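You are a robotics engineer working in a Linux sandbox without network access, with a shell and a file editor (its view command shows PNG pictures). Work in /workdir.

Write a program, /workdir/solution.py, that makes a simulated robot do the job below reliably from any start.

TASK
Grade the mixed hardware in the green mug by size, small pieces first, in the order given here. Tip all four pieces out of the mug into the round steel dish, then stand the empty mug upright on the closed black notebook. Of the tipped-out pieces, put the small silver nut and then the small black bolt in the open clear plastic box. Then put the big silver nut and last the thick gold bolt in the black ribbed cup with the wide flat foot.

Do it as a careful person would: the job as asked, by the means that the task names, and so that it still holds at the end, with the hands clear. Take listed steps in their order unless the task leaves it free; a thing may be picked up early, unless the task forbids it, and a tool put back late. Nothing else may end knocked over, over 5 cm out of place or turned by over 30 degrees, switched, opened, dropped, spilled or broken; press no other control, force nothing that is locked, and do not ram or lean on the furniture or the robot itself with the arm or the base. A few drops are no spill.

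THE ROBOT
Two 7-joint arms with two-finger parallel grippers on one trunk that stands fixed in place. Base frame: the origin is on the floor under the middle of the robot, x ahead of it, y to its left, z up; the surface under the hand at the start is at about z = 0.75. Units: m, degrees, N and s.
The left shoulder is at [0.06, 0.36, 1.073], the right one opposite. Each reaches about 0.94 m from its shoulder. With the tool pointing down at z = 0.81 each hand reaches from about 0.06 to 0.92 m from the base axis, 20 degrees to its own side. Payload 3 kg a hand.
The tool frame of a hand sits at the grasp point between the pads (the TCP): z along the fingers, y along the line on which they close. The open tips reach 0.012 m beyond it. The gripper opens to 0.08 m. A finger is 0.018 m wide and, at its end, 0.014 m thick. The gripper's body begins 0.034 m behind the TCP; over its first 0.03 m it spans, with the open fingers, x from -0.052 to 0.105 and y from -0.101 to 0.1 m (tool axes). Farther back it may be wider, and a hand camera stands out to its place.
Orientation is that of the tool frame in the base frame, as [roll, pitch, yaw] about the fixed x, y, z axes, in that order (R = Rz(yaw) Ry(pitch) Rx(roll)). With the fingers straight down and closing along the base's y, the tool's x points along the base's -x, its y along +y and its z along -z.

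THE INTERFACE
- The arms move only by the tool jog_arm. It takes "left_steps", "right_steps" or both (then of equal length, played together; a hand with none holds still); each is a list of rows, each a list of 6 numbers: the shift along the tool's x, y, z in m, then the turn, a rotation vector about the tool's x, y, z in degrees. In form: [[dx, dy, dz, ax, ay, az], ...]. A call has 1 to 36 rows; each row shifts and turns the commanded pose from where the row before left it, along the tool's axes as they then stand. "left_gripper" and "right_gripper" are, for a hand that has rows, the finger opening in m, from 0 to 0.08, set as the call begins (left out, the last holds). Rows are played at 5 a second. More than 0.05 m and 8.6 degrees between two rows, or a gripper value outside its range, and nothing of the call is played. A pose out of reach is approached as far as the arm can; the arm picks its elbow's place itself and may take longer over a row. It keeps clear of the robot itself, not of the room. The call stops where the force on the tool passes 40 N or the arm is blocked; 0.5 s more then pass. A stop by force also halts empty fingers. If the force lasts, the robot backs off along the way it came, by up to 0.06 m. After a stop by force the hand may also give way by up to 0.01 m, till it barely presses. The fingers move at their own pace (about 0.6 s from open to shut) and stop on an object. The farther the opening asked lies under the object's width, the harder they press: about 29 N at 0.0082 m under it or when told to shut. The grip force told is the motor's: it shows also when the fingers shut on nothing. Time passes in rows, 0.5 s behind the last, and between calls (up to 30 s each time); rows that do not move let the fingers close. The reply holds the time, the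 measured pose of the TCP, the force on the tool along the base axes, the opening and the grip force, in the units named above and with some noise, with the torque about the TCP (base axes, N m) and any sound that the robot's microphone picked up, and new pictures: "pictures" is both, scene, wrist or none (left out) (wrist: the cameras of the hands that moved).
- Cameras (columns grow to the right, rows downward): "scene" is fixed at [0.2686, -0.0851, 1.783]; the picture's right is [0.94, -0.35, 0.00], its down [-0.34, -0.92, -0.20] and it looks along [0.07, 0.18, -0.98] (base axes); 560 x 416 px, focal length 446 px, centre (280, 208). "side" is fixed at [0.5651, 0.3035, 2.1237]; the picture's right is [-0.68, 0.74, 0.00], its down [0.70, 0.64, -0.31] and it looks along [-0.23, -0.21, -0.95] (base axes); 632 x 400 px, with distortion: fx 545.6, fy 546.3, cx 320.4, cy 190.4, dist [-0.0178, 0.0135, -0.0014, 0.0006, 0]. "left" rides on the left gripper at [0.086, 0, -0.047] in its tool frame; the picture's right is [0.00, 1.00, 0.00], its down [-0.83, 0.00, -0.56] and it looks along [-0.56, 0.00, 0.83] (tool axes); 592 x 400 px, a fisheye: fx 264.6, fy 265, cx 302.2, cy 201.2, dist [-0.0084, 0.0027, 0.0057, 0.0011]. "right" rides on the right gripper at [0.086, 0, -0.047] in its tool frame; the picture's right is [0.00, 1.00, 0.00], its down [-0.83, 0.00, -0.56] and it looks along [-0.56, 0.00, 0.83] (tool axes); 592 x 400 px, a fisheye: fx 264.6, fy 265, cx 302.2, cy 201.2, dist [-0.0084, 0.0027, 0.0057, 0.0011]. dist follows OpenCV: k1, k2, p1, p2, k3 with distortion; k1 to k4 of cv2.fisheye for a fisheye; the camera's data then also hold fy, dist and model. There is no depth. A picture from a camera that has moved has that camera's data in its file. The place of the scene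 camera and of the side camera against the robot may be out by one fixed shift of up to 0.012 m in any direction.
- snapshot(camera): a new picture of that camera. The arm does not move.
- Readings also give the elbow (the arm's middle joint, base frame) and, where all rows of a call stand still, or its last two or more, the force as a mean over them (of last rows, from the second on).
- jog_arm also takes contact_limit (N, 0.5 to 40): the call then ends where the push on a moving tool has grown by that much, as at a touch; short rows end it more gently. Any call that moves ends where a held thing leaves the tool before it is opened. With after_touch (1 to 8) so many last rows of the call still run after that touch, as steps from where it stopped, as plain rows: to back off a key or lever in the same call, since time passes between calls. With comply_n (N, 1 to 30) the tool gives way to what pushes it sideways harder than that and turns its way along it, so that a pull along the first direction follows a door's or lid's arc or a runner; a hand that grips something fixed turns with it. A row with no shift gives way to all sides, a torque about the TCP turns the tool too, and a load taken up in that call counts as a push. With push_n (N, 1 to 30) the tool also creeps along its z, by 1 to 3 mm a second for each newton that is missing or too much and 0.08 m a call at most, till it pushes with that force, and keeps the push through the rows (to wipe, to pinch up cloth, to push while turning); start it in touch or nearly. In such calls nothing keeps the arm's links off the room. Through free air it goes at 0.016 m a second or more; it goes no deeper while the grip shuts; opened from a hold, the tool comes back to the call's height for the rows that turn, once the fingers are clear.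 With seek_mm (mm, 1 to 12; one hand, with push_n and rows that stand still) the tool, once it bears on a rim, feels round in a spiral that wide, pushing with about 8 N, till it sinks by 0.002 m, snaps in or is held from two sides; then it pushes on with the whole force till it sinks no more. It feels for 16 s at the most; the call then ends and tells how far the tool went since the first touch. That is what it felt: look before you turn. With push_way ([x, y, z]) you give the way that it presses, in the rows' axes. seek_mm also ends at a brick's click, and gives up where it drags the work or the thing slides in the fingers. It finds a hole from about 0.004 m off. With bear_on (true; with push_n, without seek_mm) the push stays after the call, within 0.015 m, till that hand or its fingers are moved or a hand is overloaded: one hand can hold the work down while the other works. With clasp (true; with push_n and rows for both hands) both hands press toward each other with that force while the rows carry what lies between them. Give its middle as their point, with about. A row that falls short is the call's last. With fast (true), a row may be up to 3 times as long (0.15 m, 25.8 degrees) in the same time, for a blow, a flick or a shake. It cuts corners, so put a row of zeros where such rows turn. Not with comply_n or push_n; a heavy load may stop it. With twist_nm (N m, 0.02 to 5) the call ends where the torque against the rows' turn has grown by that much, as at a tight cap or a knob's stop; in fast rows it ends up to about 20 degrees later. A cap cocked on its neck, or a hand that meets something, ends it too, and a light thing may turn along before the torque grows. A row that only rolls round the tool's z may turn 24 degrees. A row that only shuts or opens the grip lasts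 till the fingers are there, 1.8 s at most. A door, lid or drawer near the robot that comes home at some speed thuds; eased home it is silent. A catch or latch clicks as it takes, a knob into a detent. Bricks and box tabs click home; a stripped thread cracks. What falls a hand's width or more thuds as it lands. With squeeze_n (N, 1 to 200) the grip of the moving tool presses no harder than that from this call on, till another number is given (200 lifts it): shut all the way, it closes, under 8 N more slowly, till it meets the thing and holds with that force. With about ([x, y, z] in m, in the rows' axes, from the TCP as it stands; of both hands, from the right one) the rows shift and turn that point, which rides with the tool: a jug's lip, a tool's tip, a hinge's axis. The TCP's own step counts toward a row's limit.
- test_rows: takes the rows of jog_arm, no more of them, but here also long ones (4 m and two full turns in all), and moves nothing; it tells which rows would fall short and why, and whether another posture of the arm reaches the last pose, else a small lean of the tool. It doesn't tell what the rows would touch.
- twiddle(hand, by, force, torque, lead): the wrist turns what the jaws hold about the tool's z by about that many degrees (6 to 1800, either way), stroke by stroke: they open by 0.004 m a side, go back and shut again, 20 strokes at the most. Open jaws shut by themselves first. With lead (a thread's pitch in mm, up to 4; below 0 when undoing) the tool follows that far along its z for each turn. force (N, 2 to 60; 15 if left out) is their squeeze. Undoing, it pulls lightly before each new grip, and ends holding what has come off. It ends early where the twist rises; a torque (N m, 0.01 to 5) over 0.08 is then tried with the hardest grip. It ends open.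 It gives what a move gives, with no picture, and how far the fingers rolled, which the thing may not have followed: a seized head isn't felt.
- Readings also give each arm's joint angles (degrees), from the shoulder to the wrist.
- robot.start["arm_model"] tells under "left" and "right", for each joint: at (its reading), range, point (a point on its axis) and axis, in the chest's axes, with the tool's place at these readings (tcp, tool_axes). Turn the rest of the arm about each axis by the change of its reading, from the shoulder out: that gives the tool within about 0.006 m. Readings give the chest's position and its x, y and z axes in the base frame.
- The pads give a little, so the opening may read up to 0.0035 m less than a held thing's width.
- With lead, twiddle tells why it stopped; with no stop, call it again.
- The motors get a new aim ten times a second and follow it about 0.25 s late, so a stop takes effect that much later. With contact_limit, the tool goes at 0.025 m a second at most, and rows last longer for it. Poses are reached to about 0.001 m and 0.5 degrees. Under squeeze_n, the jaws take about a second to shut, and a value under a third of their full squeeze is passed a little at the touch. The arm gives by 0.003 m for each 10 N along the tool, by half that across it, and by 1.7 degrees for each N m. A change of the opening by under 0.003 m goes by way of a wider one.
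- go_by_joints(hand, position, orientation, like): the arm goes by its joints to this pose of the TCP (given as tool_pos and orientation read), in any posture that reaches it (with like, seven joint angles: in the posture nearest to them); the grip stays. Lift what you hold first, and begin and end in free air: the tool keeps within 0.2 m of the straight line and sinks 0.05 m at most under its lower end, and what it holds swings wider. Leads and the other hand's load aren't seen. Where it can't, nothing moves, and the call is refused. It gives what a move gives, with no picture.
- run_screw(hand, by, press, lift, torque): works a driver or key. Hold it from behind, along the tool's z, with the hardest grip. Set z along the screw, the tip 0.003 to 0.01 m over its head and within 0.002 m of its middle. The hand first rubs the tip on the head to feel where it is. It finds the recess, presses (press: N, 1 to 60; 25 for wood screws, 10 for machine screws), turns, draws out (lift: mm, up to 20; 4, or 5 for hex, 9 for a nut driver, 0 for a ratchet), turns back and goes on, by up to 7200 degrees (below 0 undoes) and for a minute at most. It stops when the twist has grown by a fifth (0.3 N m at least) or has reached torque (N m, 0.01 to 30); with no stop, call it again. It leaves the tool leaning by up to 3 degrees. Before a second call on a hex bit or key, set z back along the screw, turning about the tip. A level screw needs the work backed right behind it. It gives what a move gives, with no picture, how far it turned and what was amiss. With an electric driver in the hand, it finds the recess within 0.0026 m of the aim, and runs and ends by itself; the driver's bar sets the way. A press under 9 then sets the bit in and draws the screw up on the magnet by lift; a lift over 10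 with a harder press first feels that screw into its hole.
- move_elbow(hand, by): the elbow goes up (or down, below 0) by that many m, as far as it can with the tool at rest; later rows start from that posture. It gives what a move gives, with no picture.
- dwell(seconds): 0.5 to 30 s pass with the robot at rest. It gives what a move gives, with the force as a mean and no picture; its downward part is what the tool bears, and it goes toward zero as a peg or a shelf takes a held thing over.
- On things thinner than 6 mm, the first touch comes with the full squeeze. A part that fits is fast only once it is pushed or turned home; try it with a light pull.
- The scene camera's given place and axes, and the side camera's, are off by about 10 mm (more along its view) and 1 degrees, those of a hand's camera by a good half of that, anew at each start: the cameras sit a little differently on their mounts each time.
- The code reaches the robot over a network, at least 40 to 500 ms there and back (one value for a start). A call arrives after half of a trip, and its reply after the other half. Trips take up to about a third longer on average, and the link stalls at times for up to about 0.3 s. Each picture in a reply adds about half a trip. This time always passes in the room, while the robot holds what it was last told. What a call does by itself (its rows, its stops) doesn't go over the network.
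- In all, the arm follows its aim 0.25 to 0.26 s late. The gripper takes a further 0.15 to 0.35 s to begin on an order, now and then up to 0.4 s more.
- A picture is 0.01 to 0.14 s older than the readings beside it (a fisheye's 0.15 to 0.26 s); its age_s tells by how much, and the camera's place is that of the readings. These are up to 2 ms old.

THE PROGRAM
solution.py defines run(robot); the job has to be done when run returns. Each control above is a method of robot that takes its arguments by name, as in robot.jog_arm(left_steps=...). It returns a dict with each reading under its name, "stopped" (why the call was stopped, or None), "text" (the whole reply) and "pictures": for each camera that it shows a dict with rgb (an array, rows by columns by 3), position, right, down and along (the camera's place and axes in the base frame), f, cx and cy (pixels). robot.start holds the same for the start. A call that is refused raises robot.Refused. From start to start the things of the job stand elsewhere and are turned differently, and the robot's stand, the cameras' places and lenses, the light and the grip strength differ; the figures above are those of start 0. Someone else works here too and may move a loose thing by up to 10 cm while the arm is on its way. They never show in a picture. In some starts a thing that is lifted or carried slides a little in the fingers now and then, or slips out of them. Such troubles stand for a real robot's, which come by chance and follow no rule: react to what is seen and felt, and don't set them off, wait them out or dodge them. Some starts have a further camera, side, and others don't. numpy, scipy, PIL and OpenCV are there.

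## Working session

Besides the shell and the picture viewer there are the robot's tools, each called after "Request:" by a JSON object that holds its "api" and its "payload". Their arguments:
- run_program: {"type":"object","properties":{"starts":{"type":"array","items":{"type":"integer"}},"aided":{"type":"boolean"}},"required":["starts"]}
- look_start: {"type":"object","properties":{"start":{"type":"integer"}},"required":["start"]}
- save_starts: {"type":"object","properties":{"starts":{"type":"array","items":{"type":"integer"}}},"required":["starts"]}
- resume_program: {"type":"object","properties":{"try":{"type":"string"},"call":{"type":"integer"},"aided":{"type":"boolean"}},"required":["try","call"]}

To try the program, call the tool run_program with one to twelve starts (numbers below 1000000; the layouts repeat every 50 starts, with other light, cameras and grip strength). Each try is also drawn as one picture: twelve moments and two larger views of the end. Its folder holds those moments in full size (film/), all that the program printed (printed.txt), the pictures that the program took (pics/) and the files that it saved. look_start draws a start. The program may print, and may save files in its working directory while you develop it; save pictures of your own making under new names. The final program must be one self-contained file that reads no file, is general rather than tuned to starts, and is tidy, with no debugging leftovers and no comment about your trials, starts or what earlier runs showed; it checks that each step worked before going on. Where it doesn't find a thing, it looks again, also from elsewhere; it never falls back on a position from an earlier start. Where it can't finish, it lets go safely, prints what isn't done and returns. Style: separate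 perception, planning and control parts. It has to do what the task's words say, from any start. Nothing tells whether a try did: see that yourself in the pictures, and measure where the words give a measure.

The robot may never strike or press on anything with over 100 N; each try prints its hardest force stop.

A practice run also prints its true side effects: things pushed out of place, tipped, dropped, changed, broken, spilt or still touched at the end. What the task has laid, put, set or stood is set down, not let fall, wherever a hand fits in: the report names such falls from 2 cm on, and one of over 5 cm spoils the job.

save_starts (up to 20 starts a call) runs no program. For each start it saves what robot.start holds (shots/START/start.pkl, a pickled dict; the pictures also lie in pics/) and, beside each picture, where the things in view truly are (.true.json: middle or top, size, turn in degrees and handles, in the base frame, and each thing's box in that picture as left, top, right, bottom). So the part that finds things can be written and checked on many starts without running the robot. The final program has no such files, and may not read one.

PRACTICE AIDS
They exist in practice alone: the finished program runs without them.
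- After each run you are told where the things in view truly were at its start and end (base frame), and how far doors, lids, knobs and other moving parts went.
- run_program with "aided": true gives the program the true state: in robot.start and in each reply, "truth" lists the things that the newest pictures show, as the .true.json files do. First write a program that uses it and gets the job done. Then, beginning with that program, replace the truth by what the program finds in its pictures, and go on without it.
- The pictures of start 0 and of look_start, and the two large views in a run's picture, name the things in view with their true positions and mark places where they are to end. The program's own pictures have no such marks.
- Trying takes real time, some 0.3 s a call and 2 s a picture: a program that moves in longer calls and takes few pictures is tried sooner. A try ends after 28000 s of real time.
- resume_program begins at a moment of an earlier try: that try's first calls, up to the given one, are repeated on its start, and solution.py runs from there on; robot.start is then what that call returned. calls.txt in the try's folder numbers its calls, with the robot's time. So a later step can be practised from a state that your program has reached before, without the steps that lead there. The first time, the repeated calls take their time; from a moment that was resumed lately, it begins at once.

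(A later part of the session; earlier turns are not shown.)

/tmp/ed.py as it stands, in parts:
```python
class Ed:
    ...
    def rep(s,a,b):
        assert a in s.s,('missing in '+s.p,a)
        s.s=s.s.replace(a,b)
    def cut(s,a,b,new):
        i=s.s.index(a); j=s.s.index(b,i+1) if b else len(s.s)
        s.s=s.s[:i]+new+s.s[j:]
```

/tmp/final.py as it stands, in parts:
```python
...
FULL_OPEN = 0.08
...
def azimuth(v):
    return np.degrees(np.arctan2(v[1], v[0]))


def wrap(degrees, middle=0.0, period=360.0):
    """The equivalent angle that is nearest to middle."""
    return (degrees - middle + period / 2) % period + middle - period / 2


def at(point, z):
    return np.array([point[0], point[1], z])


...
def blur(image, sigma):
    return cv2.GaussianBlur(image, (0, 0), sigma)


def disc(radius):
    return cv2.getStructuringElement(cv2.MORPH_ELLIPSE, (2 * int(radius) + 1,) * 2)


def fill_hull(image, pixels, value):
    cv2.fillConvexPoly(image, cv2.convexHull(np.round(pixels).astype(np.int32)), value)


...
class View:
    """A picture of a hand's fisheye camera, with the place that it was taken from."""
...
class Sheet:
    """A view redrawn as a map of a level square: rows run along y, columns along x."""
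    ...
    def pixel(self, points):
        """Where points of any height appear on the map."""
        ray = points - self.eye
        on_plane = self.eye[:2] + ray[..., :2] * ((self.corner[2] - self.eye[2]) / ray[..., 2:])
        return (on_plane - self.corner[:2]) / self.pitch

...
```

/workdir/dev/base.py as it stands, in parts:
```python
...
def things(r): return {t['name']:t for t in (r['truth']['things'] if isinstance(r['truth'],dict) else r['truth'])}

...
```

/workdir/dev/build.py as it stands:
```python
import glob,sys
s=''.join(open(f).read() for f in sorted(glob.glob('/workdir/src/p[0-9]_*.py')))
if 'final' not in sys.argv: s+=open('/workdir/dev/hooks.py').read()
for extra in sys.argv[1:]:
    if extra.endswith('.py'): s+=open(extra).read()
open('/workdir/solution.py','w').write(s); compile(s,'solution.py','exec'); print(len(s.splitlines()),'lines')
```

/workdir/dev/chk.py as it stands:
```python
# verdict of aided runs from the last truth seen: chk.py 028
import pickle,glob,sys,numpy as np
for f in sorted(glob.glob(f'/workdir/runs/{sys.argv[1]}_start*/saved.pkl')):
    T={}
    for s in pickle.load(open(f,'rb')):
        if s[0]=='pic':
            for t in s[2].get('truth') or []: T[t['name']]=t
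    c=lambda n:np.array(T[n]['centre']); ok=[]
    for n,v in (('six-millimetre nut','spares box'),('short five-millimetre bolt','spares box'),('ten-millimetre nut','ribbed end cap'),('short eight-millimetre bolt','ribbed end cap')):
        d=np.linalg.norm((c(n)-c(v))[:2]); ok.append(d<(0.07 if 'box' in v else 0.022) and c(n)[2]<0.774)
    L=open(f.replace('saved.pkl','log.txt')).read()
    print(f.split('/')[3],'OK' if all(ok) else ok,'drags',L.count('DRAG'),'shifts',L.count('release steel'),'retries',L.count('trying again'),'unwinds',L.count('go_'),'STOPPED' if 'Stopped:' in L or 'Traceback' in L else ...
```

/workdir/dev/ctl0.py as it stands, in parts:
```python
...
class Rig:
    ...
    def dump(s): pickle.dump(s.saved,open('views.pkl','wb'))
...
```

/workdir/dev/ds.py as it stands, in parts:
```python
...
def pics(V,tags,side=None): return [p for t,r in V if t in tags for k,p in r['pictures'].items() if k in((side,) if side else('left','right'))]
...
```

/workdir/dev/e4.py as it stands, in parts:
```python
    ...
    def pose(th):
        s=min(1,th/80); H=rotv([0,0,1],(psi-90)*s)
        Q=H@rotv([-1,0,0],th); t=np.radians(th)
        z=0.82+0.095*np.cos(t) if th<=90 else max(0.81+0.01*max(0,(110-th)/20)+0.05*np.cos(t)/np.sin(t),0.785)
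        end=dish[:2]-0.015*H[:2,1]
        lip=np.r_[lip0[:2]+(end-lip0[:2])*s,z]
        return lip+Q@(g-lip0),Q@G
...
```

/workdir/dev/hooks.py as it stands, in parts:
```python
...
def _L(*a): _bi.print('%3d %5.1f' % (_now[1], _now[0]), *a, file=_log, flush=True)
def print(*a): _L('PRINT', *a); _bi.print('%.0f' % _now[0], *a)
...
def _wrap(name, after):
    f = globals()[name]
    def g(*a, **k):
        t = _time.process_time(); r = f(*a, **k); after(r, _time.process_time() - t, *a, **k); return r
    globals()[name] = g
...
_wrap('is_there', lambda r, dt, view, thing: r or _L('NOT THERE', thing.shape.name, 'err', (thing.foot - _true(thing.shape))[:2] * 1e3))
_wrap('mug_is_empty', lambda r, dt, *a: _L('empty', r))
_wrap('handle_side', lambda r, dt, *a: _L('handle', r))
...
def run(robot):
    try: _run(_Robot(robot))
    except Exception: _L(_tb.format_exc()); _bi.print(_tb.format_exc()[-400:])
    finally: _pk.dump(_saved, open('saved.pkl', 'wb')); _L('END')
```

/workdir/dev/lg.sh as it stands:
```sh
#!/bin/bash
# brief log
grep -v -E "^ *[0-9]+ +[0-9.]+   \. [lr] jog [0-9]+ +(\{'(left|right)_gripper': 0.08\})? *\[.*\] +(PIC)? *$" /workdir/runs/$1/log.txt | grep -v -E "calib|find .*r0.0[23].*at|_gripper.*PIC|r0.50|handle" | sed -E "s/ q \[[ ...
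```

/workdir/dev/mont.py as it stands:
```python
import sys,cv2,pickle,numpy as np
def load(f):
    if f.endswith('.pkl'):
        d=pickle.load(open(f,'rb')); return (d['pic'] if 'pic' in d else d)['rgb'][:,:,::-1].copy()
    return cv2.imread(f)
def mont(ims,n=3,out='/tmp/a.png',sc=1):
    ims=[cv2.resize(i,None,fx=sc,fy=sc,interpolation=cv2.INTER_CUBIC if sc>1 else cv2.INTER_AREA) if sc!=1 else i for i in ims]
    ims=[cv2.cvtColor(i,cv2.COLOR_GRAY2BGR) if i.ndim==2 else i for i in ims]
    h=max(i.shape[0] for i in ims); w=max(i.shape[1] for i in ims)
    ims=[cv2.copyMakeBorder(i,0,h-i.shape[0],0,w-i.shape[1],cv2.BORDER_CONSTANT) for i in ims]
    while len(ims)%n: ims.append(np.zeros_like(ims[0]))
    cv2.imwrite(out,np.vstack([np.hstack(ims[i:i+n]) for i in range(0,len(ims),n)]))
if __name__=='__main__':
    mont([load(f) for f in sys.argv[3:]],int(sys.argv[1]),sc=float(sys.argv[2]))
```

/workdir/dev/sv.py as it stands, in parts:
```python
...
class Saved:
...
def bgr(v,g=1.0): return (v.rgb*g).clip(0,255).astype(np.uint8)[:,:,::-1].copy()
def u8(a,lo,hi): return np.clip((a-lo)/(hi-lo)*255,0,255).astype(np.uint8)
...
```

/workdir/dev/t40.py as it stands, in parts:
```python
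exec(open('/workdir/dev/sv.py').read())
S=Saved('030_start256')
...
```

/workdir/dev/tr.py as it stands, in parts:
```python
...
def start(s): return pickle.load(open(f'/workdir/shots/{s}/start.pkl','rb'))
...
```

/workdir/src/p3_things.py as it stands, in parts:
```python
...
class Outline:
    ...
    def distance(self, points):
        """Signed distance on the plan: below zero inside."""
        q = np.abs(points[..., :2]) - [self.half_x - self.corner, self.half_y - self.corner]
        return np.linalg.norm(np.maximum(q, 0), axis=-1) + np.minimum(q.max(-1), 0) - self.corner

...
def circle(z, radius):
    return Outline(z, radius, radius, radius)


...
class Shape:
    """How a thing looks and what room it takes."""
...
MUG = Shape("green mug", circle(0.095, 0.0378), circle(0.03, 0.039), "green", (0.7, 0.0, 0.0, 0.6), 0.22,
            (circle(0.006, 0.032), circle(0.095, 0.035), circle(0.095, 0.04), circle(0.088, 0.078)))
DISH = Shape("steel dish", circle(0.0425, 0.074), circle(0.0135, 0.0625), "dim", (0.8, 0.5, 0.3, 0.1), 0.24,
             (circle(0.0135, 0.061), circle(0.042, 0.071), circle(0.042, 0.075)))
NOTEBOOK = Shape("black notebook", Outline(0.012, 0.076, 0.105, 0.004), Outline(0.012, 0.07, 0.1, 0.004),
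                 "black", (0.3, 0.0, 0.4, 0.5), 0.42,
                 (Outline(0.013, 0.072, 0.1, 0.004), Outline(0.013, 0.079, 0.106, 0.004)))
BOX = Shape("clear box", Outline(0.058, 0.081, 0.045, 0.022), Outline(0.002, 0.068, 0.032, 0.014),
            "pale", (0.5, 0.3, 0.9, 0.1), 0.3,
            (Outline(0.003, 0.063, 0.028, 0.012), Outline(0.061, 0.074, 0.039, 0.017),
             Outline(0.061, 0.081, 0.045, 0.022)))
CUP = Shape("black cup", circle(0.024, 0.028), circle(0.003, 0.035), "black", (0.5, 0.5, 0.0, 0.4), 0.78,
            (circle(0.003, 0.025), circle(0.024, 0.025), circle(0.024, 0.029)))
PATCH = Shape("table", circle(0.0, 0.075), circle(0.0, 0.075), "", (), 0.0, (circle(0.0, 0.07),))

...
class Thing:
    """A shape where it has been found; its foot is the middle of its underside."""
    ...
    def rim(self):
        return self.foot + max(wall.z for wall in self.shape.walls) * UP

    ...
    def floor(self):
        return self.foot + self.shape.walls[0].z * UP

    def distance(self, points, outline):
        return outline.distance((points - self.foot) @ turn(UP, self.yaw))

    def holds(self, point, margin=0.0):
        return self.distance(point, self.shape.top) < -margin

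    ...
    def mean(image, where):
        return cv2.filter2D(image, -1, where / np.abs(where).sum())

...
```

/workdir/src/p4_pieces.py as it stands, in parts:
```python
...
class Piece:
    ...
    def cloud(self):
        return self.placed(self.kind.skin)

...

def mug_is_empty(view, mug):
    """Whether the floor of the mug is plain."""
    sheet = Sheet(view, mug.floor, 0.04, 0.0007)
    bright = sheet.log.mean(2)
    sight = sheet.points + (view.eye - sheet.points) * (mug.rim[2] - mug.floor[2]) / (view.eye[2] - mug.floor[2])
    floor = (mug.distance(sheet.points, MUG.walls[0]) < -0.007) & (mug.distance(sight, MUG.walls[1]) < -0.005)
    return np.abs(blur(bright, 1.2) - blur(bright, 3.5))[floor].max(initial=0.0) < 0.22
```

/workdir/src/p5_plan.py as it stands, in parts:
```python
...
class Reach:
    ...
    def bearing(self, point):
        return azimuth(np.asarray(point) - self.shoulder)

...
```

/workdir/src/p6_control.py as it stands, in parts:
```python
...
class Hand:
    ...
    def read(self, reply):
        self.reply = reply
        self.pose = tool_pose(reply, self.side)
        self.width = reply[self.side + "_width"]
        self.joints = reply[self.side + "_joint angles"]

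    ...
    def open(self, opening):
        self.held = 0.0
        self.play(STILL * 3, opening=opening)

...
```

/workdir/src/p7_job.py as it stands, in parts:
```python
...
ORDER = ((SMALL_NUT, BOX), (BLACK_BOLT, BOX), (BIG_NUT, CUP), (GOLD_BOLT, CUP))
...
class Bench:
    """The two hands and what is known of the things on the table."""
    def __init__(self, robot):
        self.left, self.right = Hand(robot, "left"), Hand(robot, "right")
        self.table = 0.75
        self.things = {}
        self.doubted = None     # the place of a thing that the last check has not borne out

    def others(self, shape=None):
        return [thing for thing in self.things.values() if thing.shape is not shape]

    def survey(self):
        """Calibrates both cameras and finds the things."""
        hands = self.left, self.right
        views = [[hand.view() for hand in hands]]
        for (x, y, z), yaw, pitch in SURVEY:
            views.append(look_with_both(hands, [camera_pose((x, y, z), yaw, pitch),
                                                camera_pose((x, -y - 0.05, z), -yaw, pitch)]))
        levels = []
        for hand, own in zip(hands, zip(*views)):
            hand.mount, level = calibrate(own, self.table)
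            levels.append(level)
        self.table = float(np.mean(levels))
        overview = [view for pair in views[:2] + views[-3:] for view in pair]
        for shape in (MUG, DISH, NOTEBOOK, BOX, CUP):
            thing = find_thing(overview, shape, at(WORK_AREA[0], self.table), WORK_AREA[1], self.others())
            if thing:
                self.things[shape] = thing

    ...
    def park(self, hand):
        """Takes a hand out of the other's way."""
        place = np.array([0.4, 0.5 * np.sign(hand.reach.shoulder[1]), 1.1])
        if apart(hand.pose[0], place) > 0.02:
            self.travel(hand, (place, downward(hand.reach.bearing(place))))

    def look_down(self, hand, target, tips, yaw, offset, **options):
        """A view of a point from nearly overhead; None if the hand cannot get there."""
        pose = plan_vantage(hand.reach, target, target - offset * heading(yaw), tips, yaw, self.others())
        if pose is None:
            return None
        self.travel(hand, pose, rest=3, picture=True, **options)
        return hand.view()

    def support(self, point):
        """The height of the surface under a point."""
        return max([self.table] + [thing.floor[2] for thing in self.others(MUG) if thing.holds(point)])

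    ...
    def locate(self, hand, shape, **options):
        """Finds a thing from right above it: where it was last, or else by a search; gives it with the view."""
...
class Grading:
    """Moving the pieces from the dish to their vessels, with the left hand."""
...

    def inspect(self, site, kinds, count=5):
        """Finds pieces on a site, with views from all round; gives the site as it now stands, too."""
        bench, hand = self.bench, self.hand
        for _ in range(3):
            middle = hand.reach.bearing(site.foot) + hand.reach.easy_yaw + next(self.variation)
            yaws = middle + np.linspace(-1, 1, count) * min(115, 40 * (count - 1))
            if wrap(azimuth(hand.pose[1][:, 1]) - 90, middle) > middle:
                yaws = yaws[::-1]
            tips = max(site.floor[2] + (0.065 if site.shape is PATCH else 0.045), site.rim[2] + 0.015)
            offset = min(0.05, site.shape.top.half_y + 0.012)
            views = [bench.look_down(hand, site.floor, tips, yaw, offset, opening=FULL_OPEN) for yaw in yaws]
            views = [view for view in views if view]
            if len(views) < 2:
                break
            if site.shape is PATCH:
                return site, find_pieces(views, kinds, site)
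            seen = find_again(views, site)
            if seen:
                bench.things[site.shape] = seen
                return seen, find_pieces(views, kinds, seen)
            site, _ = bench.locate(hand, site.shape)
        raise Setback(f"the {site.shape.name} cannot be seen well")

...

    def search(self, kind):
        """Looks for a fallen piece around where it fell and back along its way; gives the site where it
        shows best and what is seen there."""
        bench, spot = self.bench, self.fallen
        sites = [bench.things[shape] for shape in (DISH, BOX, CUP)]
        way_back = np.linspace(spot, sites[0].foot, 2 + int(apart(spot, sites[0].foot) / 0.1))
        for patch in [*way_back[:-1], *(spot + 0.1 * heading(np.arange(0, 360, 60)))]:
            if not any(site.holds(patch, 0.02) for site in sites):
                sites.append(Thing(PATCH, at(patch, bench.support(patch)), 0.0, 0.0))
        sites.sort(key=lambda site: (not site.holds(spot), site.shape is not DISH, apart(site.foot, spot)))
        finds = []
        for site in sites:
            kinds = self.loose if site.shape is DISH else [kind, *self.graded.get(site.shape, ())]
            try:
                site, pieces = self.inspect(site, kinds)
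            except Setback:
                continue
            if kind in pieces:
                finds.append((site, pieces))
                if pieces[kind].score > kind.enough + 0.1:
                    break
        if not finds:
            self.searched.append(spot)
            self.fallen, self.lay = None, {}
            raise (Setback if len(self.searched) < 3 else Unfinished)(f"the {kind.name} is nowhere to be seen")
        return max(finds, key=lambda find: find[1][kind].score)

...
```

```bash
cd /workdir; cp -r src /tmp/src_030; cat > /tmp/e.py <<'E'
import sys; sys.path.insert(0,'/workdir/dev')
from ed import Ed
with Ed('src/p4_pieces.py') as e:
    e.rep('''def mug_is_empty(view, mug):''','''def speck_map(views, middle, things=()):
    """How much something small stands out from its ground in all the views alike, with the places."""
    total, weights = 0.0, 0.3
    for view in views:
        sheet = Sheet(view, middle, 0.36, 0.0015)
        bright = (40 * sheet.log.mean(2)).astype(np.uint8)
        contrast = blur(cv2.absdiff(bright, cv2.medianBlur(bright, 27)).astype(np.float32), 2.0)
        clear = cv2.erode(sheet.clear, disc(5))
        for thing in things:
            fill_hull(clear, sheet.pixel(thing.cloud()), 0)
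        weight = clear / (1 + (sheet.grain / 0.002) ** 4)
        total, weights = total + weight * np.log1p(contrast), weights + weight
    return np.expm1(total / weights), sheet.points


def new_specks(earlier, views, middle, things):
    """The places around middle, off these things, where something small lies that the earlier views
    do not show; the clearest first."""
    strength, places = speck_map(views, middle, things)
    strength -= 2 * cv2.dilate(speck_map(earlier, middle)[0], disc(4)) + 2 * blur(strength, 20)
    peaks = (strength == cv2.dilate(strength, disc(20))) & (strength > 1.5)
    return places[peaks][np.argsort(-strength[peaks])]


def mug_is_empty(view, mug):''')
with Ed('src/p3_things.py') as e:
    e.rep('''PATCH = Shape("table", circle(0.0, 0.075), circle(0.0, 0.075), "", (), 0.0, (circle(0.0, 0.07),))''',
          '''PATCH = Shape("table", circle(0.0, 0.03), circle(0.0, 0.03), "", (), 0.0, (circle(0.0, 0.025),))''')
with Ed('src/p7_job.py') as e:
    e.rep('''        self.things = {}
        self.doubted''','''        self.things = {}
        self.first_views = []   # of the table before anything was moved
        self.doubted''')
    e.rep('''        self.table = float(np.mean(levels))
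''','''        self.table = float(np.mean(levels))
        self.first_views = [view for pair in views for view in pair]
''')
    e.cut('''    def inspect(self, site, kinds, count=5):''','''            if len(views) < 2:''','''    def look_round(self, point, tips, offset, count=5):
        """Views of a point from all round."""
        hand = self.hand
        middle = hand.reach.bearing(point) + hand.reach.easy_yaw + next(self.variation)
        yaws = middle + np.linspace(-1, 1, count) * min(115, 40 * (count - 1))
        if wrap(azimuth(hand.pose[1][:, 1]) - 90, middle) > middle:
            yaws = yaws[::-1]
        views = [self.bench.look_down(hand, point, tips, yaw, offset, opening=FULL_OPEN) for yaw in yaws]
        return [view for view in views if view]

    def inspect(self, site, kinds, count=5):
        """Finds pieces on a site; gives the site as it now stands, too."""
        bench = self.bench
        for _ in range(3):
            tips = max(site.floor[2] + (0.065 if site.shape is PATCH else 0.045), site.rim[2] + 0.015)
            views = self.look_round(site.floor, tips, min(0.05, site.shape.top.half_y + 0.012), count)
''')
    e.rep("site, _ = bench.locate(hand, site.shape)","site, _ = bench.locate(self.hand, site.shape)")
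    e.cut('''    def search(self, kind):''','''            kinds = self.loose if''','''    def hiding_places(self, spot):
        """Where a piece that fell at a spot may lie, the likeliest first: in a vessel, or where a wide
        look round shows something new."""
        bench = self.bench
        vessels = sorted((bench.things[shape] for shape in (DISH, BOX, CUP)),
                         key=lambda vessel: vessel.distance(spot, vessel.shape.top))
        if vessels[0].holds(spot):
            yield vessels.pop(0)
        middle = at(spot, bench.table + 0.003)
        views = self.look_round(middle, bench.table + 0.18, 0.08)
        for speck in new_specks(bench.first_views, views, middle, bench.others(NOTEBOOK))[:4] if views else ():
            yield Thing(PATCH, at(speck, bench.support(speck)), 0.0, 0.0)
        yield from vessels

    def search(self, kind):
        """Looks for a fallen piece; gives the site where it shows best and what is seen there."""
        finds = []
        for site in self.hiding_places(self.fallen):
''')
    e.rep("self.searched.append(spot)","self.searched.append(self.fallen)")
E
cat dev/ed.py; python3 /tmp/e.py; grep -n "def search" -A26 src/p7_job.py
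```

```text
class Ed:
    def __init__(s,p): s.p='/workdir/'+p; s.s=open(s.p).read()
    def __enter__(s): return s
    def __exit__(s,e,*a):
        if e is None: open(s.p,'w').write(s.s)
    def rep(s,a,b):
        assert a in s.s,('missing in '+s.p,a)
        s.s=s.s.replace(a,b)
    def cut(s,a,b,new):
        i=s.s.index(a); j=s.s.index(b,i+1) if b else len(s.s)
        s.s=s.s[:i]+new+s.s[j:]
392:    def search(self, kind):
393-        """Looks for a fallen piece; gives the site where it shows best and what is seen there."""
394-        finds = []
395-        for site in self.hiding_places(self.fallen):
396-            kinds = self.loose if site.shape is DISH else [kind, *self.graded.get(site.shape, ())]
397-            try:
398-                site, pieces = self.inspect(site, kinds)
399-            except Setback:
400-                continue
401-            if kind in pieces:
402-                finds.append((site, pieces))
403-                if pieces[kind].score > kind.enough + 0.1:
404-                    break
405-        if not finds:
406-            self.searched.append(self.fallen)
407-            self.fallen, self.lay = None, {}
408-            raise (Setback if len(self.searched) < 3 else Unfinished)(f"the {kind.name} is nowhere to be seen")
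409-        return max(finds, key=lambda find: find[1][kind].score)
410-
411-    def fetch(self, kind, shape):
412-        """Takes a step towards holding the piece; tells whether it is found in its vessel instead."""
413-        if self.fallen is None:
414-            site, pieces = self.inspect(self.bench.things[DISH], self.loose)
415-        else:
416-            site, pieces = self.search(kind)
417-            self.fallen = None if site.shape is DISH else pieces[kind].middle
418-        if site.shape is shape and lies_deep(pieces[kind], site):
```

```bash
cd /workdir; cat > dev/resume.py <<'E'

def _resumed(robot):
    import json
    name, call, done, *fell = json.load(open('/workdir/dev/resume.json'))
    S = _pk.load(open(f'/workdir/runs/{name}/saved.pkl', 'rb')); _now[1] = call
    robot.start['_call'] = call
    robot.start.setdefault('arm_model', _pk.load(open('/workdir/shots/0/start.pkl', 'rb'))['arm_model'])
    bench = Bench(robot); by = {x.name: x for x in (MUG, DISH, NOTEBOOK, BOX, CUP)}
    for e in S:
        if e[0] == 'mount': getattr(bench, e[1]).mount = e[2]; _saved.append(e)
        if e[0] == 'thing' and e[1] <= call and e[6] and (e[5] > 0.05) and (by[e[3]] is not MUG or e[6][2] > 0.3):
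            bench.things[by[e[3]]] = Thing(by[e[3]], *e[6])
    for e in S:
        if e[0] == 'pic' and e[1] <= 6:
            _saved.append(e); r = dict(e[2]); r['pictures'] = {k: {**p, 'rgb': cv2.imdecode(p['rgb'], 1)} for k, p in r['pictures'].items()}
            bench.first_views += [View(r, k, getattr(bench, k).mount) for k in r['pictures']]
    bench.table = bench.things[DISH].foot[2]
    g = Grading(bench)
    for kind, _ in ORDER[:done]: g.loose.remove(kind)
    if fell:
        _at = g.attempt
        def first(kind, shape):
            g.fallen = g.hand.pose[0]; g.attempt = _at; return _at(kind, shape)
        g.attempt = first
    for kind, shape in ORDER[done:]: g.run(kind, shape)
    bench.park(g.hand)
_run = _resumed
E
cat > /tmp/e.py <<'E'
import sys; sys.path.insert(0,'/workdir/dev')
from ed import Ed
with Ed('dev/hooks.py') as e:
    e.rep("_wrap('mug_is_empty'","_wrap('new_specks', lambda r, dt, earlier, views, middle, things: (_saved.append(('specks', _now[1], [v.key for v in views], middle, [(t.shape.name, t.foot, t.yaw) for t in things])), _L('SPECKS', len(views), (r[:6, :2] * 1e3).round().tolist(), '%.1fs' % dt)))\n_wrap('mug_is_empty'")
E
python3 /tmp/e.py; echo '["030_start256",38,0,1]' > dev/resume.json; python3 dev/build.py dev/resume.py; sed -n 36,42p runs/030_start256/calls.txt | cut -c1-150
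```

```text
1804 lines
36 163.9 s jog_arm
37 170.7 s jog_arm
38 171.7 s jog_arm
39 175.5 s jog_arm
40 178.4 s jog_arm
41 181.8 s jog_arm
42 185.3 s jog_arm
```

Request:
{"api": "resume_program", "payload": {"try": "030_start256", "call": 38, "aided": true}}

```text
start 256: the program ran to its end; ended at 562 s after 105 calls; force stops 0; side effects: none; picture: runs/031_start256/film.png
truly, at the start (base frame, m): mug middle [0.35, -0.248, 0.797], turned -90.0 degrees; steel parts dish middle [0.391, 0.094, 0.771], turned -50.0 degrees; notebook middle [0.542, -0.162, 0.756], turned 81.0 degrees; spares box middle [0.325, 0.347, 0.78], turned 26.0 degrees; short five-millimetre bolt middle [0.331, -0.239, 0.76], turned -85.0 degrees; ten-millimetre nut middle [0.346, -0.212, 0.761], turned -90.0 degrees; ribbed end cap middle [0.733, 0.063, 0.762], turned 117.0 degrees; short eight-millimetre bolt middle [0.371, -0.234, 0.762], turned -90.0 degrees; vented controller lid middle [0.559, 0.278, 0.784], turned -61.0 degrees; yellow bolt middle [0.515, -0.29, 0.768], turned -78.0 degrees; yellow nut middle [0.515, -0.29, 0.764], turned -78.0 degrees; big silver bolt middle [0.55, -0.35, 0.771], turned -78.0 degrees; big silver nut middle [0.55, -0.35, 0.765], turned -78.0 degrees; black controller box middle [0.566, 0.281, 0.766], turned -69.0 degrees; green circuit board middle [0.63, -0.45, 0.76], turned -82.0 degrees
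truly, at the end (base frame, m): mug middle [0.531, -0.175, 0.81], turned -133.0 degrees; steel parts dish middle [0.391, 0.094, 0.771], turned -50.0 degrees; notebook middle [0.542, -0.162, 0.756], turned 81.0 degrees; spares box middle [0.325, 0.347, 0.78], turned 26.0 degrees; ten-millimetre nut middle [0.728, 0.07, 0.762], turned -118.0 degrees; ribbed end cap middle [0.733, 0.063, 0.762], turned 117.0 degrees; short eight-millimetre bolt middle [0.738, 0.054, 0.759], turned -127.0 degrees; soldering iron middle [0.644, -0.565, 0.793], turned -90.0 degrees; big silver bolt middle [0.55, -0.35, 0.771], turned -78.0 degrees; big silver nut middle [0.55, -0.35, 0.765], turned -78.0 degrees; yellow bolt middle [0.515, -0.29, 0.768], turned -78.0 degrees; yellow nut middle [0.515, -0.29, 0.764], turned -78.0 degrees; green circuit board middle [0.63, -0.45, 0.76], turned -82.0 degrees; soldering iron cord middle [0.581, -0.651, 0.757]; vented controller lid middle [0.559, 0.278, 0.784], turned -61.0 degrees; long six-millimetre bolt middle [0.645, 0.463, 0.754], turned 110.0 degrees
truly, parts that move: controller power button slides from 0 (shut) to 2 (open) mm: -0 at the start, -0 to -0 on the way, -0 at the end; touch pad slides from 0 (shut) to 1 (open) mm: -0 at the start, -0 to -0 on the way, -0 at the end
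313 the small black bolt is not in the clear box: the fingers have missed the small black bolt; trying again
```

```bash
cd /workdir; python3 dev/chk.py 031; bash dev/lg.sh 031_start256 150 | head -22
cat > dev/t42.py <<'E'
exec(open('/workdir/dev/sv.py').read())
ims=[]
for name in sys.argv[1:]:
    S=Saved(name); first=[S.view(c,k) for c in range(7) for k in S.pics[c]['pictures']]
    for e in [e for e in S.S if e[0]=='specks']:
        views=[S.view(*k) for k in e[2]]; things=[Thing(BYNAME[n],f,y,1) for n,f,y in e[4]]
        now,pl=speck_map(views,e[3],things); old=speck_map(first,e[3])[0]
        st=now-2*cv2.dilate(old,disc(4))-2*blur(now,20); pk=(st==cv2.dilate(st,disc(20)))&(st>0.3)
        o=np.argsort(-st[pk])[:5]; print(name,e[1],[(pl[pk][i][:2]*1e3).round().tolist()+[round(float(st[pk][i]),1)] for i in o])
        ims+=[bgr(Sheet(views[len(views)//2],e[3],0.36,0.0015)),u8(now,0,8),u8(old,0,8),u8(st,0,4)]
mont(ims[:16],4,sc=0.62)
E
OMP_NUM_THREADS=1 python3 dev/t42.py 031_start256
```

```text
031_start256 OK drags 1 shifts 0 retries 1 unwinds 1 
43 piece clear box | small nut UNSEEN true [-31.2 185.4 -1.2]
48 SPECKS 5 [[295.0, 532.0], [73.0, 448.0], [513.0, 274.0], [529.0, 236.0], [171.0, 175.0], [69.0, 269.0]] 1.7s
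53 piece table | small nut 0.41 tilt 12 at [-0.4 -1.3 3.6] err [0.8 -0.6 1.8]
53 grasp small nut firm cost -0.0 width 9.9 open 19.9 at [296.1 531.4 764.6] lean 8 0.2s
55 . l 2 c: 3.0 [295.9 530.7 771. ] w20.1 
56 . l 5 c: 3.0 [296.5 532.2 764.9] w20.1 
57 . l 3 g: 0.0 [296. 531.9 764.8] w9.2 
59 find clear box 1 r0.12 z750 0.49 at [325.2 345.6] err [0.2 -1.4]
59 release clear box at [25.3 11.4 35.4] tips 23.4 lean 12 2.9s
61 . l 13 c: 3.0 [350.8 357.6 788.8] w9.2 
62 . l 3 g: 0.0132 [350.9 357.6 788.5] w13.1 
66 piece clear box | small nut 0.34 tilt 7 at [20.9 10.1 3.2] err [1.1 -0.3 0.4]
71 piece black bolt 1.07 tilt 91 at [-40. -34. 4.1] err [-0. -0.8 0.8]
71 piece big nut 0.43 tilt 4 at [18.7 47. 4.6] err [0.7 0.2 0.3]
71 piece gold bolt 0.98 tilt 93 at [-37. 8.7 6.9] err [1. -0.1 1.6]
71 grasp black bolt cost 10.7 width 11.2 open 25.7 at [357.5 70.4 777. ] lean 0 0.2s
71 grasp black bolt cost 10.7 width 11.2 open 25.7 at [357.5 70.4 777. ] lean 0 0.2s
73 . l 6 c: 3.0 [357. 70.3 788.8] w26.0 
74 . l 7 c: 3.0 [357.7 70.3 776.6] w26.0 
75 . l 3 g: 0.0 [357.7 70.2 776.7] w0.0 
76 . l 3 g: 0.0257 [357.7 70.2 776.7] w26.0 
77 PRINT the black bolt is not in the clear box: the fingers have missed the small black bolt; trying again
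031_start256 48 [[295.0, 532.0, 9.9], [73.0, 448.0, 8.8], [513.0, 274.0, 7.2], [529.0, 236.0, 3.1], [171.0, 175.0, 2.4]]
```

View /tmp/a.png

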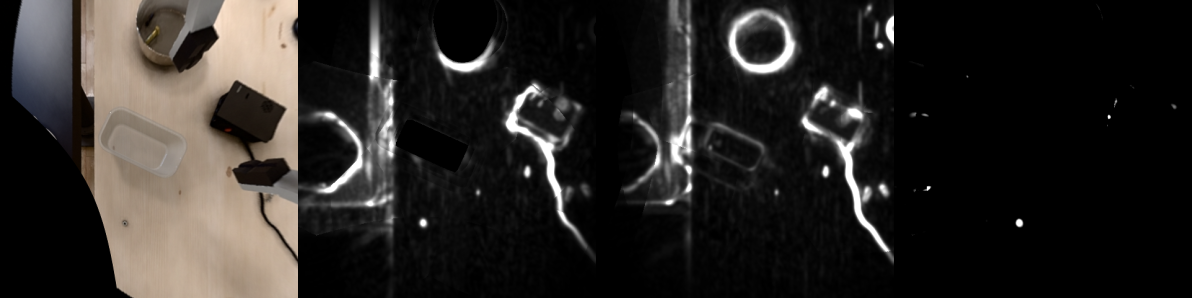

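```bash
cd /workdir; sed -i 's/+ 2 \* blur(strength, 20)/+ 3.5 * blur(strength, 20)/' src/p4_pieces.py; sed -i 's/-2\*blur(now,20)/-3.5*blur(now,20)/' dev/t42.py; OMP_NUM_THREADS=1 python3 dev/t42.py 031_start256
python3 - <<'E'
import json
def d(a,b,c,e): return {'drop small silver nut':[a],'drop small black bolt':[b],'drop big silver nut':[c],'drop thick gold bolt':[e]}
json.dump({'21':d(.5,.55,.5,.7),'38':d(.5,.5,.4,.75),'39':d(.35,.6,.55,.6),'7':d(.45,.5,.6,.35),'32':d(.6,.4,.45,.8),'3':d(.4,.6,.7,.5)},open('/workdir/dev/faults.json','w'))
E
tail -3 dev/faults.py; python3 dev/build.py dev/faults.py
```

```text
031_start256 48 [[295.0, 532.0, 8.6], [73.0, 448.0, 4.7], [672.0, 250.0, 0.6], [489.0, 13.0, 0.5]]
def _run(robot):
    k = _layout(robot.start); _F.update(_js.load(open('/workdir/dev/faults.json')).get(str(k), {})); _L('LAYOUT', k, _F)
    _run0(robot)
1838 lines
```

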